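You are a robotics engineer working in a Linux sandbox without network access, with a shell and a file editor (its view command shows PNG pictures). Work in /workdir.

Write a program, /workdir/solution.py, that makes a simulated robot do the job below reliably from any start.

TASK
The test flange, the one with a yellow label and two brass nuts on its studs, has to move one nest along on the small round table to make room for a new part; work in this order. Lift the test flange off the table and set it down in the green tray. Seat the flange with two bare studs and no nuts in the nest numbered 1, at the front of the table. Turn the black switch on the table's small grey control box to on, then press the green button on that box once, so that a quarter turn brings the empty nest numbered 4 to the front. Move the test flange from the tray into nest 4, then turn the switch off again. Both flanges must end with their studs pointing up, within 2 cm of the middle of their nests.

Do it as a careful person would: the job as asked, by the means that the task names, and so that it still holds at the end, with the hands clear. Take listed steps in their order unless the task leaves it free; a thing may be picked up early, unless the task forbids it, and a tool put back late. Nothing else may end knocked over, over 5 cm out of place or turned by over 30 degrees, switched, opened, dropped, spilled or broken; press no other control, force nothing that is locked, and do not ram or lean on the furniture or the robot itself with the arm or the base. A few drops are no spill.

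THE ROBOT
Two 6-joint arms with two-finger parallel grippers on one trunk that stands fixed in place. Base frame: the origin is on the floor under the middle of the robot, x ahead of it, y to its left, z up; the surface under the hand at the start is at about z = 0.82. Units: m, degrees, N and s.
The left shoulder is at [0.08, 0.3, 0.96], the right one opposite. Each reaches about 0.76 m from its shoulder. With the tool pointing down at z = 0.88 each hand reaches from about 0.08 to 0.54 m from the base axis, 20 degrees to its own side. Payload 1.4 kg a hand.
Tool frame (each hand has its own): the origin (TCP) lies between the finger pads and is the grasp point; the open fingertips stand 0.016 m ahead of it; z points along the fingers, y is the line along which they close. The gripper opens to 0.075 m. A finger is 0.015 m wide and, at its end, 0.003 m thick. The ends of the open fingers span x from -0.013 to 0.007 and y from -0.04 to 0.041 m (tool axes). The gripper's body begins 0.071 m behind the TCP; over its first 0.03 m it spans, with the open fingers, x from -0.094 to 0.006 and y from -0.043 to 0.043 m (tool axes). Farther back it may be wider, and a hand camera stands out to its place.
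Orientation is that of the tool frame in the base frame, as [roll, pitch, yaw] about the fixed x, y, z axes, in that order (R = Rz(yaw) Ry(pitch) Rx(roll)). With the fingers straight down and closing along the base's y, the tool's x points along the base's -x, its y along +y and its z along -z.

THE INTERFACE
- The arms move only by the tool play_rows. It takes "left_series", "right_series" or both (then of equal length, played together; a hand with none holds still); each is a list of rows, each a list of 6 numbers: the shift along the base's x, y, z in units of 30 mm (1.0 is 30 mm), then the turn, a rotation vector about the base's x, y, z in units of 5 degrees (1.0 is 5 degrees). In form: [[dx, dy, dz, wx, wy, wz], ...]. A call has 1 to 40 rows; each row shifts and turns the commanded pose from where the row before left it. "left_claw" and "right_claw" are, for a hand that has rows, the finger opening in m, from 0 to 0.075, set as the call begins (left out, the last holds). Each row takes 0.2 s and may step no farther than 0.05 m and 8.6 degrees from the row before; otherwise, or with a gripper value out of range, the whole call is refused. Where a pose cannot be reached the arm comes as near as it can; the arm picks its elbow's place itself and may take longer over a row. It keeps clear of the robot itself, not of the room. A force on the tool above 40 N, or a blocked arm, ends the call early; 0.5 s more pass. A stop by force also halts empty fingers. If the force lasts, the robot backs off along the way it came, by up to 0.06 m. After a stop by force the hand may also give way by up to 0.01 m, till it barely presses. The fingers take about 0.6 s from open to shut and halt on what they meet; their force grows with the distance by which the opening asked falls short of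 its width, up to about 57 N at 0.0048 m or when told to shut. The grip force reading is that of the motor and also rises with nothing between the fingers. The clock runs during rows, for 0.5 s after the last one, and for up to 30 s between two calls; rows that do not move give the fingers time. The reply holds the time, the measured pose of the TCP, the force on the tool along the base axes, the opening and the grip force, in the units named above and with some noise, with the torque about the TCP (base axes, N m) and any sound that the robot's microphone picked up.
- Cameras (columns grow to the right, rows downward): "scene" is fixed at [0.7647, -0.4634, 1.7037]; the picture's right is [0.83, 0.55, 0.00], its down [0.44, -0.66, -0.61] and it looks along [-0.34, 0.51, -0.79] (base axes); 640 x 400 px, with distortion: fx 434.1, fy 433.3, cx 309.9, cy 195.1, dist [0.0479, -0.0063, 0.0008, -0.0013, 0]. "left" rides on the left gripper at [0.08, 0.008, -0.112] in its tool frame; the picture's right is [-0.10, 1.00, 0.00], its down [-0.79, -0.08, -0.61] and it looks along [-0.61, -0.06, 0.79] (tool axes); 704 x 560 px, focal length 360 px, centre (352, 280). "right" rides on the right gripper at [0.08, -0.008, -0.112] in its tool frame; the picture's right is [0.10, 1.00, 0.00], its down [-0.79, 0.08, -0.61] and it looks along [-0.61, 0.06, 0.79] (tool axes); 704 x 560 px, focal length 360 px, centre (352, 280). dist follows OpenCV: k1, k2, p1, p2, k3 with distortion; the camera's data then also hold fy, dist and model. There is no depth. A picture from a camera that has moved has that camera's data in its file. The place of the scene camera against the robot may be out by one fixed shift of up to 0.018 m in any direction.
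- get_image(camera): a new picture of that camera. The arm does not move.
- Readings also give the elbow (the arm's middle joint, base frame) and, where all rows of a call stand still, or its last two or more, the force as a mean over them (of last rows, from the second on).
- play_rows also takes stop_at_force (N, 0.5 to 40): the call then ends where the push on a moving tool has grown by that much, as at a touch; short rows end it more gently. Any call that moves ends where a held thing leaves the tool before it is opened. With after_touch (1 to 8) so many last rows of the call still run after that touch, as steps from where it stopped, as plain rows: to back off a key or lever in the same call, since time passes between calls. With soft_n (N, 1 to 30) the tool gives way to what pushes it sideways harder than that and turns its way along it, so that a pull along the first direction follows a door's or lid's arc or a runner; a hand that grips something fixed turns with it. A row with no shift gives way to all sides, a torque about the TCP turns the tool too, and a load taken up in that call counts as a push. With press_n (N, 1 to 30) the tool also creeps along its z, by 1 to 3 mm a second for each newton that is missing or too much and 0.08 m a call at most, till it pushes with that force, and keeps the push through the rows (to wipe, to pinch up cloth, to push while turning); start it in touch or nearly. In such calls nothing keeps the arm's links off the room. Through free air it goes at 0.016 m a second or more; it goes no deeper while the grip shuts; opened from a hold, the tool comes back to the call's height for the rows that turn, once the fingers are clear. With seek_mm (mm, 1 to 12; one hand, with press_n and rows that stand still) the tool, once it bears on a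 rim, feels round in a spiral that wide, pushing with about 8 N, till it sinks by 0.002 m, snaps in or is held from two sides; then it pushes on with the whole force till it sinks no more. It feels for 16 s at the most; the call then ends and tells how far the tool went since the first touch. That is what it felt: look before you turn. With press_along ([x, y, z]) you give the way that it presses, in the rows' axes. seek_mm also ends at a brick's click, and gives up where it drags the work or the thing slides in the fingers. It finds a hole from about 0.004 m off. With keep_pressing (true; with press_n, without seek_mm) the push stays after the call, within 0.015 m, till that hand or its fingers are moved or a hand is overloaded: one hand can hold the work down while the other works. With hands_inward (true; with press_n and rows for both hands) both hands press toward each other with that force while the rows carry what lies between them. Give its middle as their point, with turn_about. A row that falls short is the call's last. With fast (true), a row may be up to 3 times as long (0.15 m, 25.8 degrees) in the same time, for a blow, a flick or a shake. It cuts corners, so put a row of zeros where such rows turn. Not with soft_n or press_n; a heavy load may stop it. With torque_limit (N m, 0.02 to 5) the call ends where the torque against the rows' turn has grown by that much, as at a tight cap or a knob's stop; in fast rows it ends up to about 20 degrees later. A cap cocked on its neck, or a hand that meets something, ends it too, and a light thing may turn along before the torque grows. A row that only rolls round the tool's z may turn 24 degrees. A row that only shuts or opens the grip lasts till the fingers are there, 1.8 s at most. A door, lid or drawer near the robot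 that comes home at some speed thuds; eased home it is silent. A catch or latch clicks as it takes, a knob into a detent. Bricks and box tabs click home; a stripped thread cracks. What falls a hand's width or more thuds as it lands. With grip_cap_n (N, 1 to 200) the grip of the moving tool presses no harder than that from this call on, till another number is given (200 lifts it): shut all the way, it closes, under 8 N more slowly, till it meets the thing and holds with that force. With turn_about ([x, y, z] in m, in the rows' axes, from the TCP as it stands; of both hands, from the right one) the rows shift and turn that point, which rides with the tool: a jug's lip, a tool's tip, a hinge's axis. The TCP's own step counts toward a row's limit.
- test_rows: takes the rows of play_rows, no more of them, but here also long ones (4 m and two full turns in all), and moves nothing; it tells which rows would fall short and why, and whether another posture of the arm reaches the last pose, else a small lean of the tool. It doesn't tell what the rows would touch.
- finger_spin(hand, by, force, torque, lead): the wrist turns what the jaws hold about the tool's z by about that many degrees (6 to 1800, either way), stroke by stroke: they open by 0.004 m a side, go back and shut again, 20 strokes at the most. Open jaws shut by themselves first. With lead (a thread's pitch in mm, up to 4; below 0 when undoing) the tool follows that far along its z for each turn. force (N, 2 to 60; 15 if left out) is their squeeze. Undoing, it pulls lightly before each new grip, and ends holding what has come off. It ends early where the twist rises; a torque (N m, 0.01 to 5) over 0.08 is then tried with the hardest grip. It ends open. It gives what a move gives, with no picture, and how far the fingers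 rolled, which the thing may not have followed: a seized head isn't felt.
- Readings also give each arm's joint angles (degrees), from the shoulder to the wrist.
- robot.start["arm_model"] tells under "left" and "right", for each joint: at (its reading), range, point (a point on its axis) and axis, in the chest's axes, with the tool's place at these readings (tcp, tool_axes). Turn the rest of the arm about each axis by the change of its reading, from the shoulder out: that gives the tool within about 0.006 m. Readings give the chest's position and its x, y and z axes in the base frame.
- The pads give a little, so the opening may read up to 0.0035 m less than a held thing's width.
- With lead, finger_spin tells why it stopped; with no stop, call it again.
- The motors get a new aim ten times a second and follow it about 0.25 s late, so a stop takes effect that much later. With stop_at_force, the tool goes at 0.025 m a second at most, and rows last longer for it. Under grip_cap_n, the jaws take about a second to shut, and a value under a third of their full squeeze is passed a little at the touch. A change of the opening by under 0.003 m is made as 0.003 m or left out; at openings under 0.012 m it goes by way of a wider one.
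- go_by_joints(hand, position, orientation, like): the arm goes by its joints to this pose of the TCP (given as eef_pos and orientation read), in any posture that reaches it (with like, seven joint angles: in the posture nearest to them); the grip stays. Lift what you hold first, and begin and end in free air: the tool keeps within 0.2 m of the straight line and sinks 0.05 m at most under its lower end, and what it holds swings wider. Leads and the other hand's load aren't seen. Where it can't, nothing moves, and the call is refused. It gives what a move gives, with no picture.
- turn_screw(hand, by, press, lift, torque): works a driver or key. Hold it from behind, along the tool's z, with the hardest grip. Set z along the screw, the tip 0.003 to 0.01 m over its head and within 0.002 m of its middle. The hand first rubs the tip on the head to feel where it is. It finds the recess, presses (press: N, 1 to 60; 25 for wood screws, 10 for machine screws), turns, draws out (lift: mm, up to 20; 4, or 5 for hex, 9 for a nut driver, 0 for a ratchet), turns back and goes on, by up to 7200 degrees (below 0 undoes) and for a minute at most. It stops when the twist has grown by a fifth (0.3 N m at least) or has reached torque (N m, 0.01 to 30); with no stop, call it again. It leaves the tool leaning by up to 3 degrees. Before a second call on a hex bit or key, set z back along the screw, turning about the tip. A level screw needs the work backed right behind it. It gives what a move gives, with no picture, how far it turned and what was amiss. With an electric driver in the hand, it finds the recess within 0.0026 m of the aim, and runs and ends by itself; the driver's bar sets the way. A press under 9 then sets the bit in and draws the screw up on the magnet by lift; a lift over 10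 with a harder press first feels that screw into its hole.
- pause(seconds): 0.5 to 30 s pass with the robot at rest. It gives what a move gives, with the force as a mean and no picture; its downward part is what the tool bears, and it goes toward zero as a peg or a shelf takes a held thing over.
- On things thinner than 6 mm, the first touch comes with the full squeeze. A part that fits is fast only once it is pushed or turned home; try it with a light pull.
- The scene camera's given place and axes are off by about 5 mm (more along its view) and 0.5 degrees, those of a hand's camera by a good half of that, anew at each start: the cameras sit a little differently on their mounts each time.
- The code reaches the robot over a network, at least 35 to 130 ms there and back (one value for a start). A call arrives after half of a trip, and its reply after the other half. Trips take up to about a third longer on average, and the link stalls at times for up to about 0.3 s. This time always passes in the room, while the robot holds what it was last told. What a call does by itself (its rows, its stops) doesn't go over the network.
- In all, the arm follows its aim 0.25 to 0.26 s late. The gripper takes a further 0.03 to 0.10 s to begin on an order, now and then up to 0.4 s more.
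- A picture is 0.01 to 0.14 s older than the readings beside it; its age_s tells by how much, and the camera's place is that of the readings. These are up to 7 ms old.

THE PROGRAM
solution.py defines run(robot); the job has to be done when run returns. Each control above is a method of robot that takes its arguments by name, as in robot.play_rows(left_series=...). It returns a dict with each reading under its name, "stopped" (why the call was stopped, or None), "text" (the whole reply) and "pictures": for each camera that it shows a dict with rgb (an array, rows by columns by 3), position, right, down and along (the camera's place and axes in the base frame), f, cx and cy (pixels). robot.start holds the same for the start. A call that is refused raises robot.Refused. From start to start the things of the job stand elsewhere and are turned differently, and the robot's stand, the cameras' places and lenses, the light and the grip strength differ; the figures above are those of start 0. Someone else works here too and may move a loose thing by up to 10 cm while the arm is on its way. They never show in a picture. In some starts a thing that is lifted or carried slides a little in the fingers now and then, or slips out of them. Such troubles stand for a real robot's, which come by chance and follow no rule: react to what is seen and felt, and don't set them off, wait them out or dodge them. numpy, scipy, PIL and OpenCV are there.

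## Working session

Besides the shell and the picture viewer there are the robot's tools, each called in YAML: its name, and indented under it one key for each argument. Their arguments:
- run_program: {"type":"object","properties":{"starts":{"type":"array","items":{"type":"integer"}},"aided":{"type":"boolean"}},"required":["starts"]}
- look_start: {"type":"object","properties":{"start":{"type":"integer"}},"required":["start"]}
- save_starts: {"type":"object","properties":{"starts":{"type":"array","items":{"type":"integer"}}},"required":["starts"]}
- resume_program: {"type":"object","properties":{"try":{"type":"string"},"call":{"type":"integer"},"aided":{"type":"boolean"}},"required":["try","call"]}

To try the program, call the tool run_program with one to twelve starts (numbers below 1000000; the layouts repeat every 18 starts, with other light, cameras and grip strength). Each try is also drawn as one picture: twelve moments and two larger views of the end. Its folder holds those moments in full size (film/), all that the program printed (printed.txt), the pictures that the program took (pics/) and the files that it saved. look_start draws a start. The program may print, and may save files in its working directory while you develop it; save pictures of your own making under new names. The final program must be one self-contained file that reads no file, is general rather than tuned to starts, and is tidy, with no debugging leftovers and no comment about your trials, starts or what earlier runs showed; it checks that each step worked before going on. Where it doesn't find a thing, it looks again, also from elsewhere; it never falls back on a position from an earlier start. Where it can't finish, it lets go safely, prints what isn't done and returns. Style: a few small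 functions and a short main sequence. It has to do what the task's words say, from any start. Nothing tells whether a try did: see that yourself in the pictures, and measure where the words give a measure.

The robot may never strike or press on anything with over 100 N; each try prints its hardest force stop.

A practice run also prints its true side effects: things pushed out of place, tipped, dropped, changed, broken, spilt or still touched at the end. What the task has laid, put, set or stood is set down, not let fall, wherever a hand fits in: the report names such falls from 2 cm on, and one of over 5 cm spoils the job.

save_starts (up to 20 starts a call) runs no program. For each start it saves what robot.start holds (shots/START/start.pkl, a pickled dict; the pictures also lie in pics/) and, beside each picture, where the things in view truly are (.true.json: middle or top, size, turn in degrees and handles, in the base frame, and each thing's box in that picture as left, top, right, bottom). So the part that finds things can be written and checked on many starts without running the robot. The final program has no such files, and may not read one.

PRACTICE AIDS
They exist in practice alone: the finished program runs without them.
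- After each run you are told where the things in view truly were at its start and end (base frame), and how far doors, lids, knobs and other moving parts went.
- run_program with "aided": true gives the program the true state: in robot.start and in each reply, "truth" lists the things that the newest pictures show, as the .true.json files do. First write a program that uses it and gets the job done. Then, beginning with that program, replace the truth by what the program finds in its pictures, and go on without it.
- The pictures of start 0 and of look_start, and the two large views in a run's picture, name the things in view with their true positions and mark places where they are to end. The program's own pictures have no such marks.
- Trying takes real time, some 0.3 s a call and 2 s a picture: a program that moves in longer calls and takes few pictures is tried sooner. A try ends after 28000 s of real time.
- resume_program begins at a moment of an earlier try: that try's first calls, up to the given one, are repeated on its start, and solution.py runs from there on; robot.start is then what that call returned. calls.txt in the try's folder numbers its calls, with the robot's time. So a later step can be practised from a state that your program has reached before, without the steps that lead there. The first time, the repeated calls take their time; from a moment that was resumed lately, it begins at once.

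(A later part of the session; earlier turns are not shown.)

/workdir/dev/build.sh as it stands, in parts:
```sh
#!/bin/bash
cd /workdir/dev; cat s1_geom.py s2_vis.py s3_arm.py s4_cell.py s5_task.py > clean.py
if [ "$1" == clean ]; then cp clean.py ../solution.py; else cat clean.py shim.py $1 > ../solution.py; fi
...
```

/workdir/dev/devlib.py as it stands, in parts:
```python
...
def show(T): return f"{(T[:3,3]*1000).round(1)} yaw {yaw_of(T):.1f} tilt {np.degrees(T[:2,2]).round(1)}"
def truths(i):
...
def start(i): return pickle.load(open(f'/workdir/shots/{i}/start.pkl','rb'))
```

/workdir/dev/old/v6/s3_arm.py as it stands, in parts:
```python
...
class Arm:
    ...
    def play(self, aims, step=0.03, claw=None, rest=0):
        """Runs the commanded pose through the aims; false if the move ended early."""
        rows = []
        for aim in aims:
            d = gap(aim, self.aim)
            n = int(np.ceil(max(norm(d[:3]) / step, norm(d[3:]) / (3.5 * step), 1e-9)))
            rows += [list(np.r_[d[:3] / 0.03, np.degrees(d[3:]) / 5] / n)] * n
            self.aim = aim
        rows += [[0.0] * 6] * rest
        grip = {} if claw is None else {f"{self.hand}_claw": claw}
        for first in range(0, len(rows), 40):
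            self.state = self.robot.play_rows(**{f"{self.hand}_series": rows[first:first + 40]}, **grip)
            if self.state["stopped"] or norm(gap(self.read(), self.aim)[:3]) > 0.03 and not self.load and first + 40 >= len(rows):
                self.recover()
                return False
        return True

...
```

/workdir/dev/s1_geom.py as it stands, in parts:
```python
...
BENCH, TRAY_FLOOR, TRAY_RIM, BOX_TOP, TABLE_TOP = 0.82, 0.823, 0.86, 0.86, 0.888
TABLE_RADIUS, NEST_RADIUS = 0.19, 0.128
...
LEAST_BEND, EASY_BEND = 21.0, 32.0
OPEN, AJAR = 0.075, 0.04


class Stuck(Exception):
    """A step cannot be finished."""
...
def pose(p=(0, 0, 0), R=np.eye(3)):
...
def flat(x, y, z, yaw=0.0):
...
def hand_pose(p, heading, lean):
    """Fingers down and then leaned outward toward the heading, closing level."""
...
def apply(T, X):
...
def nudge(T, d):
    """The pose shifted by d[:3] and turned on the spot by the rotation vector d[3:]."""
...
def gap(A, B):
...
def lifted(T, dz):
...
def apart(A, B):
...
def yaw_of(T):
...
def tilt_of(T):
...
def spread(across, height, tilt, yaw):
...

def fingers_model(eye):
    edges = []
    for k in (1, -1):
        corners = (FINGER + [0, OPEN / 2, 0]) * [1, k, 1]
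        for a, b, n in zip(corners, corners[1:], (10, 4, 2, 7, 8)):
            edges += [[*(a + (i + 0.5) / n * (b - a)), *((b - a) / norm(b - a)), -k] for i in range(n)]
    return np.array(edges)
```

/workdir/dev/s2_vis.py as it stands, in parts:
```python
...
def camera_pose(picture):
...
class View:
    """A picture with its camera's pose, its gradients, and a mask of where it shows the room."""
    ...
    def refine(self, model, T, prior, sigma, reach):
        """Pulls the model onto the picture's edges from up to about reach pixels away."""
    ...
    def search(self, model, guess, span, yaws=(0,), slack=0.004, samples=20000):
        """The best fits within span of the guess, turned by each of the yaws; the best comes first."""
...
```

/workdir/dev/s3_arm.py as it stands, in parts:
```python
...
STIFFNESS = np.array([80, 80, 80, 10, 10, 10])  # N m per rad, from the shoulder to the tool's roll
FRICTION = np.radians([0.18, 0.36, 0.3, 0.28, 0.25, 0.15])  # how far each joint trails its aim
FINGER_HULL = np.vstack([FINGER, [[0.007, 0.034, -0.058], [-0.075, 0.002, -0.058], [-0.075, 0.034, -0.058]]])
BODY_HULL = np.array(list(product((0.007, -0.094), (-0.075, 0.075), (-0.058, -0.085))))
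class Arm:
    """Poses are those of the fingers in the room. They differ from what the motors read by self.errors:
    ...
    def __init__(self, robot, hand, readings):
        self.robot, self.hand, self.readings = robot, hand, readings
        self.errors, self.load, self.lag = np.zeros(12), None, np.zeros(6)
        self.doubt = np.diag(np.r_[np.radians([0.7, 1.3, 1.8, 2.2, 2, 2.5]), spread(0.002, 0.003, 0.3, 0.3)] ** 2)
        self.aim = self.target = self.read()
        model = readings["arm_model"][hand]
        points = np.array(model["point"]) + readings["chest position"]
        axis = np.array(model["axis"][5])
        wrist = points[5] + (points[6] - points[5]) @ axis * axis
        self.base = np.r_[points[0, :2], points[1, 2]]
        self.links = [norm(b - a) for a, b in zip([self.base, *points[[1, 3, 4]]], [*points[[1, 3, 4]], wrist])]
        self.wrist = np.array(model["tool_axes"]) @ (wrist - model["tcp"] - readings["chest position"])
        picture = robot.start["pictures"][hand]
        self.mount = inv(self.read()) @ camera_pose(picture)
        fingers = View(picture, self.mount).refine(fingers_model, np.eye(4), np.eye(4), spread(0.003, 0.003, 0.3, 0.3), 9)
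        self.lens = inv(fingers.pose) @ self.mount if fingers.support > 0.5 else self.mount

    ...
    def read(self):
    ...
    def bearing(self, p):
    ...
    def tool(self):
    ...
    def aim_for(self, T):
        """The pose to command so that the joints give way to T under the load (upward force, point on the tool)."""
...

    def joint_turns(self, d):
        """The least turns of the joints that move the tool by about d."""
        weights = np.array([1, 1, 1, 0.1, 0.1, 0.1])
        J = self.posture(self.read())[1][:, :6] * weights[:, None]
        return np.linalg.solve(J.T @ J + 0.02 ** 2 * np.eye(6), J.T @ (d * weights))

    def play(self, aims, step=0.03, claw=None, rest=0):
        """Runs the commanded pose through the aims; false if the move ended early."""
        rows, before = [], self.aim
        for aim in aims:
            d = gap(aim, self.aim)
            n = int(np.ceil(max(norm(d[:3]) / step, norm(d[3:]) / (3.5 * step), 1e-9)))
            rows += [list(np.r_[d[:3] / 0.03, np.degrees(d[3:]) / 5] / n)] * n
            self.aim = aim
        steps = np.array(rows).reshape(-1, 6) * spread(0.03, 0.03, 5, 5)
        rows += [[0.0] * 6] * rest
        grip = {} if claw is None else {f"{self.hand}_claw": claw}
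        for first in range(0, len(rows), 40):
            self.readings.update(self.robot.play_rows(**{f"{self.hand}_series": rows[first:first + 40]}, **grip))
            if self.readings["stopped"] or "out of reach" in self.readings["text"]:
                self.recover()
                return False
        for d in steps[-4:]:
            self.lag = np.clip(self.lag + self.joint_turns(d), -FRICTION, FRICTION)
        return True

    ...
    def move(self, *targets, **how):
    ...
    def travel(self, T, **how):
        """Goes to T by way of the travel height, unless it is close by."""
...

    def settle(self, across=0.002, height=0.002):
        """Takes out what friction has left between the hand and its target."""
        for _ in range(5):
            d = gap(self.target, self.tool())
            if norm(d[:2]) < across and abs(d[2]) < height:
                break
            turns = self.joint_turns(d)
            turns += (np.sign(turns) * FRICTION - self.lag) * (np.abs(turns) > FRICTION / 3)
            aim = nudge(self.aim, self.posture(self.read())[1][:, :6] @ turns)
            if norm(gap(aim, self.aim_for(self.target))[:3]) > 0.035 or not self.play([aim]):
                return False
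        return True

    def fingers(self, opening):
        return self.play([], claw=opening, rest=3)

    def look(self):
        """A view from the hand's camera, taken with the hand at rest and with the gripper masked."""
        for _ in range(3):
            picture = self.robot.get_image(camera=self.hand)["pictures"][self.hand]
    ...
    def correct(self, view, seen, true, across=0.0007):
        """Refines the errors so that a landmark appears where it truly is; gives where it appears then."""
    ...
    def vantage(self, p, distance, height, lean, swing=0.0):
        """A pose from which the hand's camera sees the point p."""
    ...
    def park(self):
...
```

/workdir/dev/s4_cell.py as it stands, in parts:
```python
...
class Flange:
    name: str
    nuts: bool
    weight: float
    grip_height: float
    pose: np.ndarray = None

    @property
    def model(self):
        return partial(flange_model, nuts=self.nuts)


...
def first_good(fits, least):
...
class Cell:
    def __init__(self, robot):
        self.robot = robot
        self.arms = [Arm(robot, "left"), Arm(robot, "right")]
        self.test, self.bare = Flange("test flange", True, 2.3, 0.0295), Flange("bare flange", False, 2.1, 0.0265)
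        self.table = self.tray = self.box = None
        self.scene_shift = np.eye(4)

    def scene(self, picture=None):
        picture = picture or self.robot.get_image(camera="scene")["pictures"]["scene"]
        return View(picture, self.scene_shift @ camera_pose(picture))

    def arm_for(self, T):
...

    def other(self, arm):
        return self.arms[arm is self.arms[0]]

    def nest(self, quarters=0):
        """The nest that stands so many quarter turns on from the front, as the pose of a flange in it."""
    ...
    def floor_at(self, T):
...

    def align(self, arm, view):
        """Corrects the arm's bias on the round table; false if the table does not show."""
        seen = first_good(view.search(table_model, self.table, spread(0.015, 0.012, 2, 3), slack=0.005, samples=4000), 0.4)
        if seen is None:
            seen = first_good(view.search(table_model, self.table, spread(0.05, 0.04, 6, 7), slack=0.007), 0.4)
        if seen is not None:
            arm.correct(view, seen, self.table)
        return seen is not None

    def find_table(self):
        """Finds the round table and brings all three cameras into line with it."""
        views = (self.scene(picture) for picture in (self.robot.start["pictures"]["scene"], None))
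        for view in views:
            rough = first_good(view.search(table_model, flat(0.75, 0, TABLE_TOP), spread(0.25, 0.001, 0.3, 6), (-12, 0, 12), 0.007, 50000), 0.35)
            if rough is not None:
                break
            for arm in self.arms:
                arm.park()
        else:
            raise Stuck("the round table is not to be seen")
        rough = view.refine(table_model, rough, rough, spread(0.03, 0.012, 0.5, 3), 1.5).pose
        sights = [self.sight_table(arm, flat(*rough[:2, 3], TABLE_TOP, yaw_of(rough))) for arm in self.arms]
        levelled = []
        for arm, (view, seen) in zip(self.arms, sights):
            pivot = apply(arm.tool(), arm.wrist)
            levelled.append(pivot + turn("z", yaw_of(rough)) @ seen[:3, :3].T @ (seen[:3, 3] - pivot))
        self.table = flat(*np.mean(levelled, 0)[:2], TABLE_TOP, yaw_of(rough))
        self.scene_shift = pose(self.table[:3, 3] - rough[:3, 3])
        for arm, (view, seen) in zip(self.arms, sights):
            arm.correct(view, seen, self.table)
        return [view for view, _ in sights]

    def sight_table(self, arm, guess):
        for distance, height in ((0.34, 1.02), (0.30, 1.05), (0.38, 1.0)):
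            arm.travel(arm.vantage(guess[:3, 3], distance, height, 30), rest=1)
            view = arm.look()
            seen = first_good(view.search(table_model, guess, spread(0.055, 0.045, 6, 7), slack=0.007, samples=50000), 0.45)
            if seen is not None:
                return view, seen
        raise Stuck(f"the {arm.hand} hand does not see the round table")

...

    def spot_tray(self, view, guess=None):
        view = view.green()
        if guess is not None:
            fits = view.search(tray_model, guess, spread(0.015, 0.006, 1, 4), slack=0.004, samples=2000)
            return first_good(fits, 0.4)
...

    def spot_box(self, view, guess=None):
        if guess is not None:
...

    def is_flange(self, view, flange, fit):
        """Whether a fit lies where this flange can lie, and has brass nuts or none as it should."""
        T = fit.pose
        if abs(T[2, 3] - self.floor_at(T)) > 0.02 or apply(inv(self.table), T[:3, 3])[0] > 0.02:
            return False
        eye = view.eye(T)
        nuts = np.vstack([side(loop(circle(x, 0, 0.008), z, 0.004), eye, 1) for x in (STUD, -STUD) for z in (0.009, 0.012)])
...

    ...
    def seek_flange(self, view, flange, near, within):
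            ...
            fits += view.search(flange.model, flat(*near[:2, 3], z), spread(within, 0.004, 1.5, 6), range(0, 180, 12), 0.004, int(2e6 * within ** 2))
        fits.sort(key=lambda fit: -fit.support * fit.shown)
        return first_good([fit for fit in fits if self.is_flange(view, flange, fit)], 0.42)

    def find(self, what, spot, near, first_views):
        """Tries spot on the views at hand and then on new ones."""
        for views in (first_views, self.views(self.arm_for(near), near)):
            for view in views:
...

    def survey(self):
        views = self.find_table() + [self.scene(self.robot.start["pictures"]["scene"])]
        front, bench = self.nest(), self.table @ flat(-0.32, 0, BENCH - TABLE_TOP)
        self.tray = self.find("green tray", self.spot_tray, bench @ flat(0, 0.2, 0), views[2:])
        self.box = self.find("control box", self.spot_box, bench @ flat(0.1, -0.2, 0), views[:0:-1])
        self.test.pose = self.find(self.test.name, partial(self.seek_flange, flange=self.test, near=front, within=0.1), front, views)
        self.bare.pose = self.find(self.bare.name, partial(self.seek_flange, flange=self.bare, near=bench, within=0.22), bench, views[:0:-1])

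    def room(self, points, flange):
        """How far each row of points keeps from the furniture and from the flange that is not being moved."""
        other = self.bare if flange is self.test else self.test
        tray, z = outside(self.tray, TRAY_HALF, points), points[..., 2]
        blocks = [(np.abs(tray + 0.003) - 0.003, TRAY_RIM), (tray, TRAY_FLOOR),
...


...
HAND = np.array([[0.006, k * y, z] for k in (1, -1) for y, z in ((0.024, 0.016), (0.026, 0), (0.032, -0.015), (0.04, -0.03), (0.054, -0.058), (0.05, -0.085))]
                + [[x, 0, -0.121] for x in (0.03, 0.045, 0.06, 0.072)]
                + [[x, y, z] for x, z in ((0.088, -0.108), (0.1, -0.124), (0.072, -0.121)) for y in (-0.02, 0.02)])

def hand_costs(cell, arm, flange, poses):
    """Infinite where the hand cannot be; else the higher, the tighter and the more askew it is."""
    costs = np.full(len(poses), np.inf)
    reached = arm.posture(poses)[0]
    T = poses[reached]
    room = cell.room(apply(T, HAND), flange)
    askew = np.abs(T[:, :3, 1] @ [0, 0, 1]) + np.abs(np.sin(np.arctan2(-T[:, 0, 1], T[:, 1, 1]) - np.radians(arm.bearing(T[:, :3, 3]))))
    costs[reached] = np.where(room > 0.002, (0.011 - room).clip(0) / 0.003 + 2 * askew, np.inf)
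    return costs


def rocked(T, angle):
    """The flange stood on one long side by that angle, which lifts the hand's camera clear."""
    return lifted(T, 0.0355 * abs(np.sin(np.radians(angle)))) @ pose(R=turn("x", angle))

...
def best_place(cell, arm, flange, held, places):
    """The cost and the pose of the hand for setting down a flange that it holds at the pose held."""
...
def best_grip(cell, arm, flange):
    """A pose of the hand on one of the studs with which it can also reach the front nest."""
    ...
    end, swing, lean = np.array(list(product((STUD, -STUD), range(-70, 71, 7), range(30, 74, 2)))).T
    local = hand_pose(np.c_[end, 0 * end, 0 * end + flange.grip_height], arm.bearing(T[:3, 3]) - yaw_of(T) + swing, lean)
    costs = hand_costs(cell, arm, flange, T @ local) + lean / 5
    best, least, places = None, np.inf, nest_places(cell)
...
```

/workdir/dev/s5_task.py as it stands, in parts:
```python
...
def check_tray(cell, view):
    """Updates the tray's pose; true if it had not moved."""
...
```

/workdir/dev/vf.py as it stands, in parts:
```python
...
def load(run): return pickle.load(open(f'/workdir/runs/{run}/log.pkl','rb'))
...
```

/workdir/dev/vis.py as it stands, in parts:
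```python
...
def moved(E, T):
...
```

```bash
cd /workdir/dev; ls ../runs/007_start0 ../runs/007_start17; cat > x1a.py <<'E'
import pickle,numpy as np,sys
np.set_printoptions(suppress=True,linewidth=220)
for run in sys.argv[1:]:
    out=pickle.load(open(f'/workdir/runs/{run}/x.pkl','rb'))
    for kind in (0,1):
        print(run,'new' if kind==0 else 'old')
        for hand,x,k,cur,b in out:
            if k!=kind: continue
            print(f"  {hand[0]} {x} b={b:.0f}",' '.join(f"({np.hypot(*c[0][:2])*1000:.1f},{c[0][2]*1000:5.1f})"+('' if c[5] else '!') for c in cur))
E
python3 x1a.py 007_start0 007_start17
```

```text
../runs/007_start0:
calls.txt
film
film.png
pics
printed.txt
solution.py
x.pkl

../runs/007_start17:
calls.txt
film
film.png
pics
printed.txt
solution.py
x.pkl
007_start0 new
  l 0.42 b=101 (0.1,  5.4) (0.7, -2.3) (1.6, -1.4) (1.6, -1.4)
  l 0.42 b=99 (0.4,  4.7) (0.7, -1.7) (0.8, -1.7)
  l 0.42 b=101 (1.5,  5.6) (0.9, -0.4) (1.0, -0.5)
  l 0.42 b=99 (0.6,  4.7) (1.0, -0.1) (1.0, -0.1)
  l 0.59 b=46 (2.8, -4.0) (1.2,  1.6) (1.2,  1.4)
  l 0.59 b=47 (2.4, -1.0) (0.4, -1.0) (0.5, -0.9)
  l 0.59 b=49 (1.6, -5.3) (0.6,  3.8) (1.0,  0.3) (0.8,  0.2)
  l 0.59 b=46 (2.7, -2.8) (0.5,  0.1) (0.5,  0.1)
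  l 0.68 b=33 (2.4, 14.1) (1.1, -1.1) (1.1, -1.0)
  l 0.68 b=31 (1.3, 11.2) (0.2,  0.4) (0.2,  0.6)
  l 0.68 b=33 (1.5, 12.2) (1.3, -4.1) (0.3, -0.9) (0.2, -0.8)
  l 0.68 b=35 (2.1, -0.9) (0.5,  0.7) (0.6,  1.0)
  r 0.42 b=100 (0.9,  5.3) (0.4, -1.2) (0.3, -1.2)
  r 0.42 b=99 (1.5,  5.2) (0.6, -1.4) (0.5, -1.6)
  r 0.42 b=99 (2.3,  4.5) (0.5, -0.8) (0.8, -1.2)
  r 0.42 b=99 (1.9,  5.1) (0.5, -0.6) (0.5, -0.6)
  r 0.59 b=49 (2.4, -7.0) (0.5,  4.5) (1.9,  1.7) (1.6,  2.6)
  r 0.59 b=44 (1.6, -8.9) (0.3,  7.4) (0.9,  5.7) (1.9,  4.1) (1.6, -0.8) (1.6, -0.9)
  r 0.59 b=45 (1.8, -9.0) (0.7,  8.9) (0.8,  6.0) (1.3,  1.2) (1.4,  0.9)
  r 0.59 b=46 (2.0, -8.2) (0.5,  6.7) (0.6,  4.4) (0.1,  4.2) (0.1,  0.5) (0.1,  0.6)
  r 0.68 b=34 (4.0, -9.0) (0.8,  6.0) (2.1,  4.0) (1.2, -2.4) (1.7,  2.1) (1.4,  2.9) (1.5,  2.7)
  r 0.68 b=35 (0.2, -4.8) (0.6, -0.0) (0.1,  0.3)
  r 0.68 b=38 (2.3,-13.5) (1.3, 14.0) (0.6,  4.0) (0.5,  3.9) (1.0, -0.8) (1.1, -0.3)
  r 0.68 b=39 (1.4,-10.7) (0.8, 11.7) (1.1,  6.5) (2.2,  0.9) (0.6,  1.2) (1.6,  0.8)
007_start0 old
  l 0.42 b=100 (0.6,  5.9) (0.7, -2.7) (0.4, -2.6) (1.2, -2.5) (0.5, -1.3) (0.5, -1.2)
  l 0.42 b=101 (0.6,  5.4) (0.7, -1.7) (0.7, -1.7)
  l 0.42 b=98 (1.3,  5.3) (0.5, -1.5) (0.6, -1.5)
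  l 0.42 b=101 (0.4,  5.4) (0.9, -0.6) (0.9, -0.7)
  l 0.59 b=48 (1.1, -6.2) (0.6, -4.0) (0.7, -0.8) (0.1,  0.0)
  l 0.59 b=45 (1.5, -2.6) (0.7, -2.7) (0.3, -1.4) (0.3, -1.4)
  l 0.59 b=49 (1.4, -0.1) (1.4, -0.4)
  l 0.59 b=45 (1.9, -2.6) (0.8, -2.5) (0.3, -2.3) (1.4,  0.9) (0.6,  0.7)
  l 0.68 b=37 (2.0, -7.3) (1.1, -5.7) (0.5,  3.9) (0.6,  5.7) (0.7, -1.3) (0.7, -1.2)
  l 0.68 b=35 (1.8,  1.7) (1.9,  1.3)
  l 0.68 b=30 (1.7, 14.0) (0.7, -5.3) (0.3, -5.0) (1.2, -3.6) (0.5, -1.5) (0.6, -1.6)
  l 0.68 b=34 (3.0,  4.7) (1.2,  4.4) (0.3, -5.1) (0.4, -2.8) (1.4, -1.5) (1.2, -1.7)
  r 0.42 b=99 (1.7,  5.2) (0.8, -0.9) (1.1, -1.4)
  r 0.42 b=99 (1.0,  5.6) (0.2, -1.0) (0.3, -1.6)
  r 0.42 b=100 (1.4,  5.4) (0.4, -0.6) (0.3, -0.6)
  r 0.42 b=100 (2.5,  5.1) (0.8, -1.0) (0.7, -1.2)
  r 0.59 b=42 (1.3, -9.7) (0.5,  4.3) (0.5,  1.7) (0.9, -0.0)
  r 0.59 b=48 (1.4, -6.7) (0.9, -2.0) (0.8, -2.1)
  r 0.59 b=47 (0.8, -8.3) (1.1, -1.5) (0.7, -1.4)
  r 0.59 b=48 (1.7, -7.9) (0.6,  0.7) (0.5,  0.8)
  r 0.68 b=35 (2.6,-11.0) (0.3,  0.3) (0.3, -0.1)
  r 0.68 b=36 (3.2, -2.7) (0.6, -8.8) (0.3,  4.7) (0.7,  5.2) (1.9, -6.1) (1.2,  1.4) (1.3,  1.7)
  r 0.68 b=34 (1.8,  5.0) (1.9,  2.2) (0.9, -1.0) (0.9, -0.9)
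  r 0.68 b=33 (2.4, 10.1) (0.1, -0.2) (0.1, -0.4)
007_start17 new
  l 0.42 b=100 (1.5,  3.7) (0.4, -1.2) (0.5, -1.3)
  l 0.42 b=99 (1.4,  5.6) (0.9, -0.8) (1.0, -0.9)
  l 0.42 b=101 (2.2,  5.6) (0.9, -2.3) (1.0, -1.3) (0.8, -1.1)
  l 0.42 b=99 (2.0,  5.2) (0.9, -1.0) (1.0, -1.2)
  l 0.59 b=46 (1.4, -2.1) (0.6,  0.9) (0.4,  1.3)
  l 0.59 b=47 (2.2,  1.8) (0.7, -2.0) (0.6, -2.7)
  l 0.59 b=49 (1.6, -5.9) (0.8,  4.1) (1.6,  3.5) (1.2,  0.5) (1.1,  0.6)
  l 0.59 b=46 (2.4, -6.7) (0.7,  5.1) (1.9,  5.2) (3.9,  0.3) (2.3,  3.7) (1.8,  2.2) (1.2,  1.7)
  l 0.68 b=33 (1.5, 10.7) (0.3, -4.3) (0.6, -2.8) (2.0, -3.0) (1.3, -1.9) (1.3, -2.0)
  l 0.68 b=31 (2.5, 11.6) (2.1, -4.5) (1.6, -4.0) (0.5, -1.8) (0.5, -2.0)
  l 0.68 b=32 (0.7, 10.6) (1.0,  0.1) (1.0, -0.4)
  l 0.68 b=35 (2.2, -6.3) (0.7,  0.4) (0.6,  0.8)
  r 0.42 b=100 (1.3,  4.6) (0.7,  0.6) (0.6,  0.5)
  r 0.42 b=99 (1.8,  5.8) (0.7, -2.7) (1.1, -2.3) (2.4,  3.1) (0.7,  0.9) (0.2,  0.9)
  r 0.42 b=99 (0.6,  5.4) (1.1,  0.2) (1.0, -0.3)
  r 0.42 b=99 (1.8,  4.1) (1.3,  0.2) (1.3,  0.1)
  r 0.59 b=49 (2.1, -3.8) (1.8,  0.9) (1.7,  1.2)
  r 0.59 b=44 (2.5, -6.8) (1.4,  6.7) (0.5,  2.4) (1.2,  2.8) (1.1,  2.4) (2.9,  3.3) (2.8,  3.1)
  r 0.59 b=45 (1.6, -6.8) (1.7,  5.5) (0.3,  2.5) (1.3,  1.9) (1.3,  2.0)
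  r 0.59 b=46 (2.2, -6.1) (1.0,  4.0) (1.8,  4.9) (1.4,  1.1) (1.5,  0.9)
  r 0.68 b=34 (2.9,-11.4) (1.6,  3.8) (1.3,  3.1) (1.0,  2.0) (1.5,  7.7) (0.8,  6.7) (0.8,  6.6)
  r 0.68 b=35 (1.4,-11.8) (1.3,  8.8) (1.0,  5.0) (2.4, -0.0) (1.3,  8.5) (1.9,  0.9) (1.9,  0.8)
  r 0.68 b=38 (1.8,-12.7) (0.3, 12.8) (1.2,  8.3) (2.2, -4.9) (1.5, -5.1) (2.8,  2.5) (2.6,  3.1)
  r 0.68 b=39 (0.9, -9.0) (0.5,  7.5) (2.1,  5.9) (1.4,  2.4) (1.8,  2.3) (1.6,  1.1) (1.5,  0.8)
007_start17 old
  l 0.42 b=100 (0.8,  4.7) (0.6, -0.7) (0.6, -0.7)
  l 0.42 b=101 (1.0,  5.2) (0.3, -1.7) (0.3, -1.7)
  l 0.42 b=98 (0.9,  5.5) (1.0, -0.7) (1.4, -1.0)
  l 0.42 b=101 (1.0,  5.3) (0.5, -0.6) (0.1, -0.8)
  l 0.59 b=48 (1.5, -5.0) (0.1, -2.5) (0.4,  1.0) (0.4,  0.9)
  l 0.59 b=45 (2.2, -6.9) (1.0, -2.1) (0.8, -1.2) (0.7,  0.9)
  l 0.59 b=49 (1.8, -4.5) (0.4, -2.4) (0.3, -2.4) (2.4,  6.0) (1.1, -5.4) (1.2, -5.4) (1.1, -5.1)
  l 0.59 b=45 (2.5, -8.5) (1.3, -3.0) (2.0,  2.1) (0.7,  1.0) (1.3,  1.5)
  l 0.68 b=37 (1.2, -7.5) (1.0, -2.5) (0.9, -0.3) (0.5,  1.0)
  l 0.68 b=35 (0.8,  2.1) (1.7, -6.8) (1.0, -3.9) (0.6,  1.4) (0.4,  1.4)
  l 0.68 b=30 (1.3, 15.9) (1.6, -8.6) (0.7, -5.3) (0.9, -4.9) (1.4,  0.3) (0.8,  0.2)
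  l 0.68 b=34 (1.9,  8.4) (1.8, -2.0) (1.8, -1.9)
  r 0.42 b=99 (2.6,  6.7) (0.8, -0.9) (0.8, -1.0)
  r 0.42 b=99 (0.1,  6.8) (0.4, -0.9) (0.3, -0.9)
  r 0.42 b=100 (1.5,  6.4) (1.7, -1.0) (1.6, -1.1)
  r 0.42 b=100 (2.2,  7.4) (1.2, -1.4) (1.1, -1.5)
  r 0.59 b=42 (1.8, -6.9) (0.5, -1.3) (0.5, -1.4)
  r 0.59 b=48 (1.6, -7.4) (1.1,  1.1) (1.2,  0.4)
  r 0.59 b=47 (0.4, -5.6) (1.1, -2.0) (1.2, -2.3)
  r 0.59 b=48 (0.6, -6.8) (1.0, -0.2) (0.9, -0.1)
  r 0.68 b=35 (0.6, -9.4) (1.6,  2.7) (0.9,  0.0) (0.9,  0.3)
  r 0.68 b=36 (3.1, -9.6) (1.4, -4.1) (2.4, -0.3) (0.4,  0.6) (0.5,  0.5)
  r 0.68 b=34 (1.5, -0.3) (1.4, -1.5)
  r 0.68 b=33 (0.8,  2.3) (1.1, -8.5) (1.9,  1.8) (1.6,  2.3)
```

```bash
cd /workdir/dev; python3 - <<'E'
s=open('s3_arm.py').read()
def rep(a,b):
    global s
    assert a in s,a
    s=s.replace(a,b)
rep("FRICTION = np.radians([0.18, 0.36, 0.3, 0.28, 0.25, 0.15])  # how far each joint trails its aim\n","")
rep("self.errors, self.load, self.lag = np.zeros(12), None, np.zeros(6)","self.errors, self.load = np.zeros(12), None")
a=s.index("    def joint_turns"); b=s.index("    def play"); s=s[:a]+s[b:]
rep("rows, before = [], self.aim","rows = []")
rep("        steps = np.array(rows).reshape(-1, 6) * spread(0.03, 0.03, 5, 5)\n","")
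rep('''        for d in steps[-4:]:
            self.lag = np.clip(self.lag + self.joint_turns(d), -FRICTION, FRICTION)
''','')
a=s.index("    def settle"); b=s.index("    def fingers")
s=s[:a]+'''    def settle(self, across=0.002, height=0.002):
        """Takes out what friction has left between the hand and its target, harder where the hand sticks."""
        last = np.inf
        for _ in range(6):
            d = gap(self.target, self.tool())
            if norm(d[:2]) < across and abs(d[2]) < height:
                break
            last, d[2] = d[2], d[2] * (1.6 if abs(d[2] - last) < 0.001 else 0.85)
            aim = nudge(self.aim, d)
            if norm(gap(aim, self.aim_for(self.target))[:3]) > 0.035 or not self.play([aim]):
                return False
        return True

    def descend(self, T, **within):
        """Comes down to T from above; the hand may overshoot, so the last bit is left to settling."""
        arrived, self.target = self.move(lifted(T, 0.006), step=0.012), T
        return arrived and self.settle(**within)

'''+s[b:]
rep('''        arrived, self.target = self.move(lifted(T, 0.006), step=0.012), T
        return arrived and self.settle(**within)
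''','''        if not self.move(lifted(T, 0.006), step=0.012):
            return False
        self.target = T
        return self.settle(**within)
''')
open('s3_arm.py','w').write(s)

s=open('s4_cell.py').read()
rep("    grip_height: float\n","    tip_height: float\n")
rep('''        self.arms = [Arm(robot, "left"), Arm(robot, "right")]
        self.test, self.bare = Flange("test flange", True, 2.3, 0.0295), Flange("bare flange", False, 2.1, 0.0265)
''','''        self.readings = dict(robot.start)
        self.arms = [Arm(robot, hand, self.readings) for hand in ("left", "right")]
        self.test, self.bare = Flange("test flange", True, 2.3, 0.0165), Flange("bare flange", False, 2.1, 0.0125)
''')
rep('''    def scene(self, picture=None):
        picture = picture or self.robot.get_image(camera="scene")["pictures"]["scene"]
        return View(picture, self.scene_shift @ camera_pose(picture))
''','''    def scene(self, parked=True):
        for arm in self.arms if parked else ():
            arm.park()
        picture = self.robot.get_image(camera="scene")["pictures"]["scene"]
        return View(picture, self.scene_shift @ camera_pose(picture))
''')
rep('''    def other(self, arm):
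        return self.arms[arm is self.arms[0]]
''','''    def other_arm(self, arm):
        return self.arms[arm is self.arms[0]]

    def other_flange(self, flange):
        return self.bare if flange is self.test else self.test
''')
a=s.index("    def align"); b=s.index("    def spot_tray")
s=s[:a]+'''    def align(self, arm, view):
        """Corrects the arm's errors on the round table; false if the table does not show."""
        seen = first_good(view.search(table_model, self.table, spread(0.012, 0.01, 1.5, 2), slack=0.005, samples=4000), 0.42)
        if seen is None:
            seen = first_good(view.search(table_model, self.table, spread(0.04, 0.03, 4, 5), slack=0.007), 0.45)
        if seen is not None:
            arm.correct(view, seen, self.table)
        return seen is not None

    def find_table(self):
        """Finds the round table and brings all three cameras into line with it; gives their views."""
        for _ in range(3):
            scene = self.scene()
            seen = first_good(scene.search(table_model, flat(0.75, 0, TABLE_TOP), spread(0.25, 0.001, 0.3, 6), (-12, 0, 12), 0.007, 50000), 0.35)
            if seen is not None:
                break
        else:
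            raise Stuck("the round table is not to be seen")
        seen = scene.refine(table_model, seen, seen, spread(0.03, 0.012, 0.5, 3), 1.5).pose
        views, sights = zip(*[self.sight_table(arm, flat(*seen[:2, 3], TABLE_TOP, yaw_of(seen))) for arm in self.arms])
        self.table = flat(*np.mean(sights, 0)[:2, 3], TABLE_TOP, yaw_of(seen))
        self.scene_shift = pose(self.table[:3, 3] - seen[:3, 3])
        scene.T = self.scene_shift @ scene.T
        for arm, view, sight in zip(self.arms, views, sights):
            arm.correct(view, sight, self.table)
        return [scene, *views]

    def sight_table(self, arm, guess):
        for distance, height in ((0.34, 1.02), (0.30, 1.05), (0.38, 1.0)):
            arm.travel(arm.vantage(guess[:3, 3], distance, height, 30), rest=1)
            view = arm.look()
            seen = first_good(view.search(table_model, guess, spread(0.055, 0.045, 6, 7), slack=0.007, samples=50000), 0.45)
            if seen is not None:
                return view, arm.correct(view, seen, guess, across=0.012)
        raise Stuck(f"the {arm.hand} hand does not see the round table")

    def views(self, near):
        """Ever new views of a place: from the scene camera with the arms away, then from the nearer hand."""
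        yield self.scene()
        arm = self.arm_for(near)
        for distance, swing in ((0.10, 0), (0.16, 30), (0.16, -30), (0.02, 0)):
            arm.travel(arm.vantage(near[:3, 3], distance, near[2, 3] + 0.18, 10, swing), rest=1)
            yield arm.look()

'''+s[b:]
rep('''    def spot_box(self''','''    def check_tray(self, view):
        """Updates the tray's pose; true if it had not moved."""
        before, seen = self.tray, self.spot_tray(view, self.tray)
        if seen is None:
            seen = self.spot_tray(self.scene(parked=False))
        if seen is not None:
            self.tray = seen
        return apart(self.tray, before) < 0.012

    def spot_box(self''')
rep('''        T = fit.pose
        if abs(T[2, 3] - self.floor_at(T)) > 0.02 or apply(inv(self.table), T[:3, 3])[0] > 0.02:
            return False
''','''        T = fit.pose
        if abs(T[2, 3] - self.floor_at(T)) > 0.02 or T[2, 3] < TRAY_RIM and apart(T, self.table) < TABLE_RADIUS - 0.03:
            return False
''')
rep('''        fits.sort(key=lambda fit: -fit.support * fit.shown)
        return first_good([fit for fit in fits if self.is_flange(view, flange, fit)], 0.42)
''','''        taken = [T for T in (self.nest(1), self.nest(2), self.nest(3), self.other_flange(flange).pose) if T is not None]
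        fits = [fit for fit in fits if min(apart(fit.pose, T) for T in taken) > 0.05 and self.is_flange(view, flange, fit)]
        return first_good(sorted(fits, key=lambda fit: -fit.support * fit.shown), 0.42)
''')
rep("    def find(self, what, spot, near, first_views):","    def find(self, what, spot, near, first_views=()):")
rep("self.views(self.arm_for(near), near)","self.views(near)")
a=s.index("    def survey"); b=s.index("    def room")
s=s[:a]+'''    def survey(self):
        scene, *hands = self.find_table()
        front, bench = self.nest(), self.table @ flat(-0.32, 0, BENCH - TABLE_TOP)
        self.tray = self.find("green tray", self.spot_tray, bench @ flat(0, 0.2, 0), [scene])
        self.box = self.find("control box", self.spot_box, bench @ flat(0.1, -0.2, 0), [scene])
        self.test.pose = self.find(self.test.name, partial(self.seek_flange, flange=self.test, near=front, within=0.1), front, hands)
        self.bare.pose = self.find(self.bare.name, partial(self.seek_flange, flange=self.bare, near=bench, within=0.22), bench, [scene])

'''+s[b:]
rep("        other = self.bare if flange is self.test else self.test\n","        other = self.other_flange(flange)\n")
a=s.index("def hand_costs"); b=s.index("def rocked")
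s=s[:a]+'''def hand_costs(cell, arm, flange, poses):
    """Infinite where the hand cannot be; else the higher, the tighter, the more askew and the more stretched it is."""
    costs, bend = np.full(len(poses), np.inf), arm.bend(poses)
    reached = bend > LEAST_BEND
    T = poses[reached]
    room = cell.room(apply(T, HAND), flange)
    askew = np.abs(T[:, 2, 1]) + np.abs(np.sin(np.arctan2(-T[:, 0, 1], T[:, 1, 1]) - np.radians(arm.bearing(T[:, :3, 3]))))
    cost = (0.011 - room).clip(0) / 0.003 + 2 * askew + (EASY_BEND - bend[reached]).clip(0) / 4
    costs[reached] = np.where(room > 0.002, cost, np.inf)
    return costs


'''+s[b:]
rep('''    local = hand_pose(np.c_[end, 0 * end, 0 * end + flange.grip_height], arm.bearing(T[:3, 3]) - yaw_of(T) + swing, lean)
''','''    on_stud = np.c_[end, 0 * end, flange.tip_height + (TIP[2] - PINCH[2]) * np.cos(np.radians(lean))]
    local = hand_pose(on_stud, arm.bearing(T[:3, 3]) - yaw_of(T) + swing, lean) @ pose(-PINCH)
''')
open('s4_cell.py','w').write(s)
s=open('s1_geom.py').read()
rep("OPEN, AJAR = 0.075, 0.04\n","OPEN, AJAR = 0.075, 0.04\nTIP, PINCH = np.array([0.006, 0, 0.016]), np.array([0.006, 0, 0.009])  # points on the fingers' lower edge\n")
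open('s1_geom.py','w').write(s)
E
cat > t12.py <<'E'
exec(''.join(open(f).read() for f in('s1_geom.py','s2_vis.py','s3_arm.py','s4_cell.py'))); exec(open('devlib.py').read())
class R: pass
def info(c,arm,f,T): return f"l={180-tilt_of(T):.0f} h={np.degrees(np.arctan2(-T[0,1],T[1,1]))-arm.bearing(T[:3,3]):4.0f} b={arm.bend(T):.0f} room={c.room(apply(T[None],HAND),f)[0]*1000:.0f}"
ERR=eval(sys.argv[1])
for i in range(18):
    t0=time.time(); r=R(); r.start=start(i); c=Cell(r); T=truths(i); n=T['round table nest one_top']['top']
    for a in c.arms: a.errors=np.r_[np.radians(ERR),0,0,-.003,0,0,0]
    c.table=flat(n[0]+.128,n[1],TABLE_TOP); g=T['green tray']; c.tray=flat(*g['centre'][:2],BENCH,g['yaw']); c.box=flat(n[0]-.056,n[1]-.223,BOX_TOP)
    c.bare.pose=flat(*T['bare studded flange']['centre'][:2],BENCH,90); t=T['studded test flange']; c.test.pose=flat(*t['centre'][:2],TABLE_TOP,t['yaw'])
    out=[]
    for arm,f,places in ((c.arms[0],c.test,tray_places),(c.arms[1],c.bare,nest_places),(c.arms[0],c.test,nest_places)):
        try: G=best_grip(c,arm,f)
        except Stuck as e: out.append(str(e)); continue
        held=inv(G)@f.pose; cost,p=best_place(c,arm,f,held,places(c)); F=p@held
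        out.append(f"{info(c,arm,f,G)} > {info(c,arm,f,p)} c={cost:.1f} y={yaw_of(F)%180:.0f} t={tilt_of(F):.0f}")
        f.pose=flat(*F[:2,3],c.floor_at(F),yaw_of(F)) if f is c.test else c.nest(1)
    print(f"{i:2d} {n[0]} {n[1]:6.3f}",' | '.join(out),f"{time.time()-t0:.0f}s")
E
python3 t12.py "[0,0.3,-1.5,0.5,0,0]"; python3 t12.py "[1,-1,1,3,3,3]"
```

```text
 0 0.587 -0.025 l=38 h=   3 b=36 room=16 > l=38 h= -16 b=127 room=16 c=0.6 y=96 t=0 | l=34 h=   0 b=123 room=12 > l=34 h=  -8 b=36 room=12 c=0.3 y=90 t=0 | l=38 h= -14 b=127 room=16 > l=38 h=   4 b=34 room=17 c=0.1 y=90 t=0 1s
 1 0.687  0.025 l=54 h=  -4 b=34 room=16 > l=54 h= -21 b=122 room=16 c=0.8 y=80 t=0 | l=56 h=   6 b=126 room=12 > l=56 h=   1 b=25 room=12 c=1.7 y=90 t=0 | l=54 h= -13 b=124 room=16 > l=54 h=   4 b=33 room=16 c=0.1 y=90 t=0 2s
 2 0.637  0.025 l=52 h=   3 b=34 room=17 > l=52 h= -24 b=128 room=17 c=0.9 y=79 t=0 | l=48 h=   5 b=117 room=12 > l=48 h=   1 b=35 room=13 c=0.0 y=90 t=0 | l=44 h= -21 b=121 room=16 > l=44 h=   4 b=36 room=16 c=0.2 y=90 t=0 1s
 3 0.637  0.025 l=52 h=   3 b=34 room=17 > l=52 h=  -3 b=135 room=17 c=0.3 y=97 t=0 | l=48 h=  -2 b=120 room=12 > l=48 h=  -1 b=35 room=12 c=0.0 y=90 t=0 | l=44 h=   1 b=126 room=14 > l=44 h=   5 b=36 room=16 c=0.2 y=90 t=0 1s
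 4 0.637  0.025 l=44 h=   3 b=43 room=16 > l=44 h=  16 b=129 room=14 c=0.6 y=139 t=0 | l=48 h=  -1 b=128 room=12 > l=48 h=  -6 b=35 room=12 c=0.2 y=90 t=0 | l=44 h=   2 b=131 room=13 > l=44 h= -15 b=32 room=16 c=0.5 y=90 t=0 1s
 5 0.687  0.025 l=54 h=   3 b=35 room=16 > l=54 h=   3 b=131 room=16 c=0.1 y=96 t=0 | l=58 h=  -2 b=117 room=7 > l=58 h=  -3 b=32 room=12 c=0.1 y=90 t=0 | l=54 h=   1 b=131 room=16 > l=54 h=   1 b=33 room=16 c=0.0 y=90 t=0 3s
 6 0.637  0.025 l=44 h=   3 b=37 room=16 > l=44 h=  -1 b=122 room=16 c=0.1 y=118 t=0 | l=48 h=   6 b=127 room=12 > l=48 h=   1 b=36 room=13 c=0.0 y=90 t=0 | l=44 h=   1 b=122 room=16 > l=44 h=   6 b=36 room=16 c=0.2 y=90 t=0 1s
 7 0.587  0.025 l=34 h=   3 b=38 room=16 > l=34 h=  -0 b=136 room=16 c=0.0 y=90 t=0 | l=38 h=  -1 b=114 room=12 > l=38 h=  -3 b=35 room=12 c=0.1 y=90 t=0 | l=34 h=  -1 b=136 room=16 > l=34 h=   2 b=36 room=17 c=0.1 y=90 t=0 1s
 8 0.587  0.025 l=42 h=   3 b=33 room=17 > l=42 h=  27 b=131 room=14 c=1.0 y=138 t=0 | l=38 h=  -1 b=127 room=12 > l=38 h=  -0 b=35 room=12 c=0.0 y=90 t=0 | l=34 h=  23 b=124 room=16 > l=34 h=  -3 b=36 room=16 c=0.1 y=90 t=0 1s
 9 0.687  0.025 l=54 h=   3 b=32 room=16 > l=54 h=   2 b=146 room=16 c=0.2 y=100 t=0 | l=58 h=   5 b=116 room=7 > l=58 h=  -2 b=32 room=12 c=0.1 y=90 t=0 | l=54 h=  -0 b=146 room=16 > l=54 h=   2 b=34 room=17 c=0.1 y=90 t=0 2s
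10 0.637  0.025 l=44 h=   3 b=34 room=16 > l=44 h=  -5 b=128 room=12 c=0.2 y=85 t=0 | l=48 h=   6 b=123 room=12 > l=48 h=  -0 b=36 room=12 c=0.0 y=90 t=0 | l=44 h=  -7 b=128 room=12 > l=44 h=   1 b=36 room=16 c=0.0 y=90 t=0 1s
11 0.687 -0.025 l=58 h=   4 b=37 room=16 > l=58 h=  -8 b=150 room=11 c=0.5 y=96 t=0 | l=54 h=  -2 b=114 room=12 > l=54 h=  -5 b=34 room=13 c=0.2 y=90 t=0 | l=58 h=  -7 b=150 room=11 > l=58 h=   1 b=31 room=17 c=0.2 y=90 t=0 2s
12 0.687  0.025 l=54 h=   3 b=34 room=16 > l=54 h=  -2 b=140 room=16 c=0.3 y=90 t=0 | l=58 h=  -2 b=124 room=7 > l=58 h=  -2 b=32 room=13 c=0.1 y=90 t=0 | l=54 h=   0 b=140 room=12 > l=54 h=   6 b=33 room=17 c=0.2 y=90 t=0 2s
13 0.687  0.025 l=54 h=  -4 b=35 room=16 > l=54 h=   1 b=142 room=17 c=0.1 y=126 t=0 | l=56 h=   5 b=119 room=12 > l=56 h=   0 b=25 room=12 c=1.7 y=90 t=0 | l=54 h=   1 b=142 room=17 > l=54 h=  -4 b=33 room=17 c=0.1 y=90 t=0 2s
14 0.687  0.025 l=60 h=  -4 b=35 room=16 > l=60 h=   0 b=145 room=8 c=1.2 y=96 t=0 | l=58 h=  -2 b=116 room=7 > l=58 h=  -3 b=32 room=12 c=0.1 y=90 t=0 | l=54 h=   0 b=140 room=15 > l=54 h=   1 b=34 room=16 c=0.0 y=90 t=0 2s
15 0.637 -0.025 l=48 h=   3 b=34 room=16 > l=48 h=  40 b=109 room=14 c=1.3 y=126 t=0 | l=44 h=  -1 b=122 room=12 > l=44 h=  -3 b=37 room=12 c=0.1 y=90 t=0 | l=48 h=  40 b=109 room=14 > l=48 h=   3 b=35 room=16 c=0.1 y=90 t=0 1s
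16 0.587  0.025 l=34 h=   3 b=33 room=16 > l=34 h= -23 b=128 room=16 c=0.8 y=69 t=0 | l=38 h=   6 b=117 room=12 > l=38 h=  -0 b=35 room=12 c=0.0 y=90 t=0 | l=34 h= -23 b=128 room=16 > l=34 h=   3 b=36 room=16 c=0.1 y=90 t=0 1s
17 0.687  0.025 l=64 h=   4 b=31 room=17 > l=59 h=  -5 b=127 room=12 c=1.5 y=95 t=5 | l=58 h=  -2 b=120 room=7 > l=58 h=  -3 b=32 room=12 c=0.1 y=90 t=0 | l=54 h=  -6 b=123 room=16 > l=54 h=   0 b=34 room=16 c=0.0 y=90 t=0 2s
 0 0.587 -0.025 l=38 h=   3 b=34 room=16 > l=38 h= -16 b=124 room=16 c=0.6 y=96 t=0 | l=34 h=   0 b=121 room=12 > l=34 h=  -8 b=34 room=12 c=0.3 y=90 t=0 | l=38 h= -14 b=124 room=16 > l=38 h=   4 b=31 room=17 c=0.3 y=90 t=0 1s
 1 0.687  0.025 l=54 h=  -4 b=32 room=16 > l=54 h= -21 b=120 room=16 c=0.8 y=80 t=0 | l=54 h=   6 b=122 room=12 > l=59 h=   1 b=32 room=15 c=2.6 y=90 t=5 | l=54 h= -13 b=122 room=16 > l=54 h=   4 b=31 room=16 c=0.4 y=90 t=0 2s
 2 0.637  0.025 l=52 h=   3 b=31 room=17 > l=52 h= -24 b=126 room=17 c=0.9 y=79 t=0 | l=48 h=   5 b=115 room=12 > l=48 h=   1 b=33 room=13 c=0.0 y=90 t=0 | l=44 h= -21 b=119 room=16 > l=44 h=   4 b=34 room=16 c=0.2 y=90 t=0 1s
 3 0.637  0.025 l=52 h=   3 b=31 room=17 > l=52 h=  -3 b=132 room=17 c=0.3 y=97 t=0 | l=48 h=  -2 b=117 room=12 > l=48 h=  -1 b=33 room=12 c=0.0 y=90 t=0 | l=44 h=   1 b=124 room=14 > l=44 h=   5 b=33 room=16 c=0.2 y=90 t=0 1s
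 4 0.637  0.025 l=44 h=   3 b=40 room=16 > l=44 h=  16 b=127 room=14 c=0.6 y=139 t=0 | l=48 h=  -1 b=126 room=12 > l=48 h=  -6 b=33 room=12 c=0.2 y=90 t=0 | l=44 h=  16 b=127 room=14 > l=44 h=  -1 b=34 room=16 c=0.0 y=90 t=0 2s
 5 0.687  0.025 l=54 h=   3 b=33 room=16 > l=54 h=   3 b=129 room=16 c=0.1 y=96 t=0 | l=54 h=  -2 b=111 room=12 > l=59 h=  -3 b=32 room=15 c=2.7 y=90 t=5 | l=54 h=   1 b=129 room=16 > l=54 h=   1 b=31 room=16 c=0.3 y=90 t=0 2s
 6 0.637  0.025 l=44 h=   3 b=35 room=16 > l=44 h=  -1 b=119 room=16 c=0.1 y=118 t=0 | l=48 h=   6 b=124 room=12 > l=48 h=   1 b=33 room=13 c=0.0 y=90 t=0 | l=44 h=   1 b=119 room=16 > l=44 h=   6 b=33 room=16 c=0.2 y=90 t=0 1s
 7 0.587  0.025 l=34 h=   3 b=35 room=16 > l=34 h=  -0 b=134 room=16 c=0.0 y=90 t=0 | l=38 h=  -1 b=111 room=12 > l=38 h=  -3 b=32 room=12 c=0.1 y=90 t=0 | l=34 h=  -1 b=134 room=16 > l=34 h=   2 b=33 room=17 c=0.1 y=90 t=0 1s
 8 0.587  0.025 l=42 h=   3 b=31 room=17 > l=42 h=  27 b=128 room=14 c=1.0 y=138 t=0 | l=38 h=  -1 b=124 room=12 > l=38 h=  -0 b=33 room=12 c=0.0 y=90 t=0 | l=34 h=  23 b=122 room=16 > l=34 h=  -3 b=33 room=16 c=0.1 y=90 t=0 1s
 9 0.687  0.025 l=56 h=   3 b=36 room=16 > l=56 h=   2 b=146 room=16 c=0.2 y=100 t=0 | l=54 h=   5 b=110 room=12 > l=59 h=  -2 b=32 room=15 c=2.7 y=90 t=5 | l=54 h=  -0 b=144 room=16 > l=54 h=   2 b=31 room=17 c=0.2 y=90 t=0 2s
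10 0.637  0.025 l=44 h=   3 b=32 room=16 > l=44 h=  -5 b=125 room=12 c=0.2 y=85 t=0 | l=48 h=   6 b=120 room=12 > l=48 h=  -0 b=33 room=12 c=0.0 y=90 t=0 | l=44 h=  -7 b=125 room=12 > l=44 h=   1 b=34 room=16 c=0.0 y=90 t=0 1s
11 0.687 -0.025 l=60 h=   4 b=40 room=16 > l=60 h=  -8 b=149 room=8 c=1.4 y=96 t=0 | l=54 h=  -2 b=112 room=12 > l=54 h=  -5 b=32 room=13 c=0.2 y=90 t=0 | l=58 h=  -7 b=147 room=11 > l=58 h=   1 b=29 room=17 c=0.7 y=90 t=0 2s
12 0.687  0.025 l=54 h=   3 b=32 room=16 > l=54 h=  -2 b=137 room=16 c=0.3 y=90 t=0 | l=54 h=  -2 b=118 room=12 > l=59 h=  -2 b=32 room=15 c=2.7 y=90 t=5 | l=54 h=  -7 b=137 room=16 > l=54 h=  -1 b=31 room=17 c=0.2 y=90 t=0 2s
13 0.687  0.025 l=54 h=  -4 b=33 room=16 > l=54 h=   1 b=139 room=17 c=0.1 y=126 t=0 | l=54 h=   5 b=114 room=12 > l=59 h=   0 b=32 room=15 c=2.6 y=90 t=5 | l=54 h=   1 b=139 room=17 > l=54 h=  -4 b=31 room=17 c=0.4 y=90 t=0 2s
14 0.687  0.025 l=60 h=  -4 b=33 room=16 > l=60 h=   0 b=143 room=8 c=1.2 y=96 t=0 | l=54 h=  -2 b=110 room=12 > l=59 h=  -3 b=32 room=15 c=2.7 y=90 t=5 | l=54 h=   0 b=137 room=15 > l=54 h=   1 b=31 room=16 c=0.2 y=90 t=0 3s
15 0.637 -0.025 l=48 h=   3 b=32 room=16 > l=48 h=  40 b=106 room=14 c=1.3 y=126 t=0 | l=44 h=  -1 b=119 room=12 > l=44 h=  -3 b=35 room=12 c=0.1 y=90 t=0 | l=48 h=  40 b=106 room=14 > l=48 h=   3 b=32 room=16 c=0.1 y=90 t=0 2s
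16 0.587  0.025 l=34 h=   3 b=31 room=16 > l=34 h= -23 b=126 room=16 c=0.8 y=69 t=0 | l=38 h=   6 b=114 room=12 > l=38 h=  -0 b=33 room=12 c=0.0 y=90 t=0 | l=34 h= -23 b=126 room=16 > l=34 h=   3 b=33 room=16 c=0.1 y=90 t=0 1s
17 0.687  0.025 l=66 h=   4 b=34 room=16 > l=57 h=  -5 b=122 room=19 c=2.8 y=95 t=10 | l=54 h=  -2 b=113 room=12 > l=59 h=  -3 b=32 room=15 c=2.7 y=90 t=5 | l=54 h=  -6 b=120 room=16 > l=54 h=   0 b=31 room=16 c=0.2 y=90 t=0 2s
```

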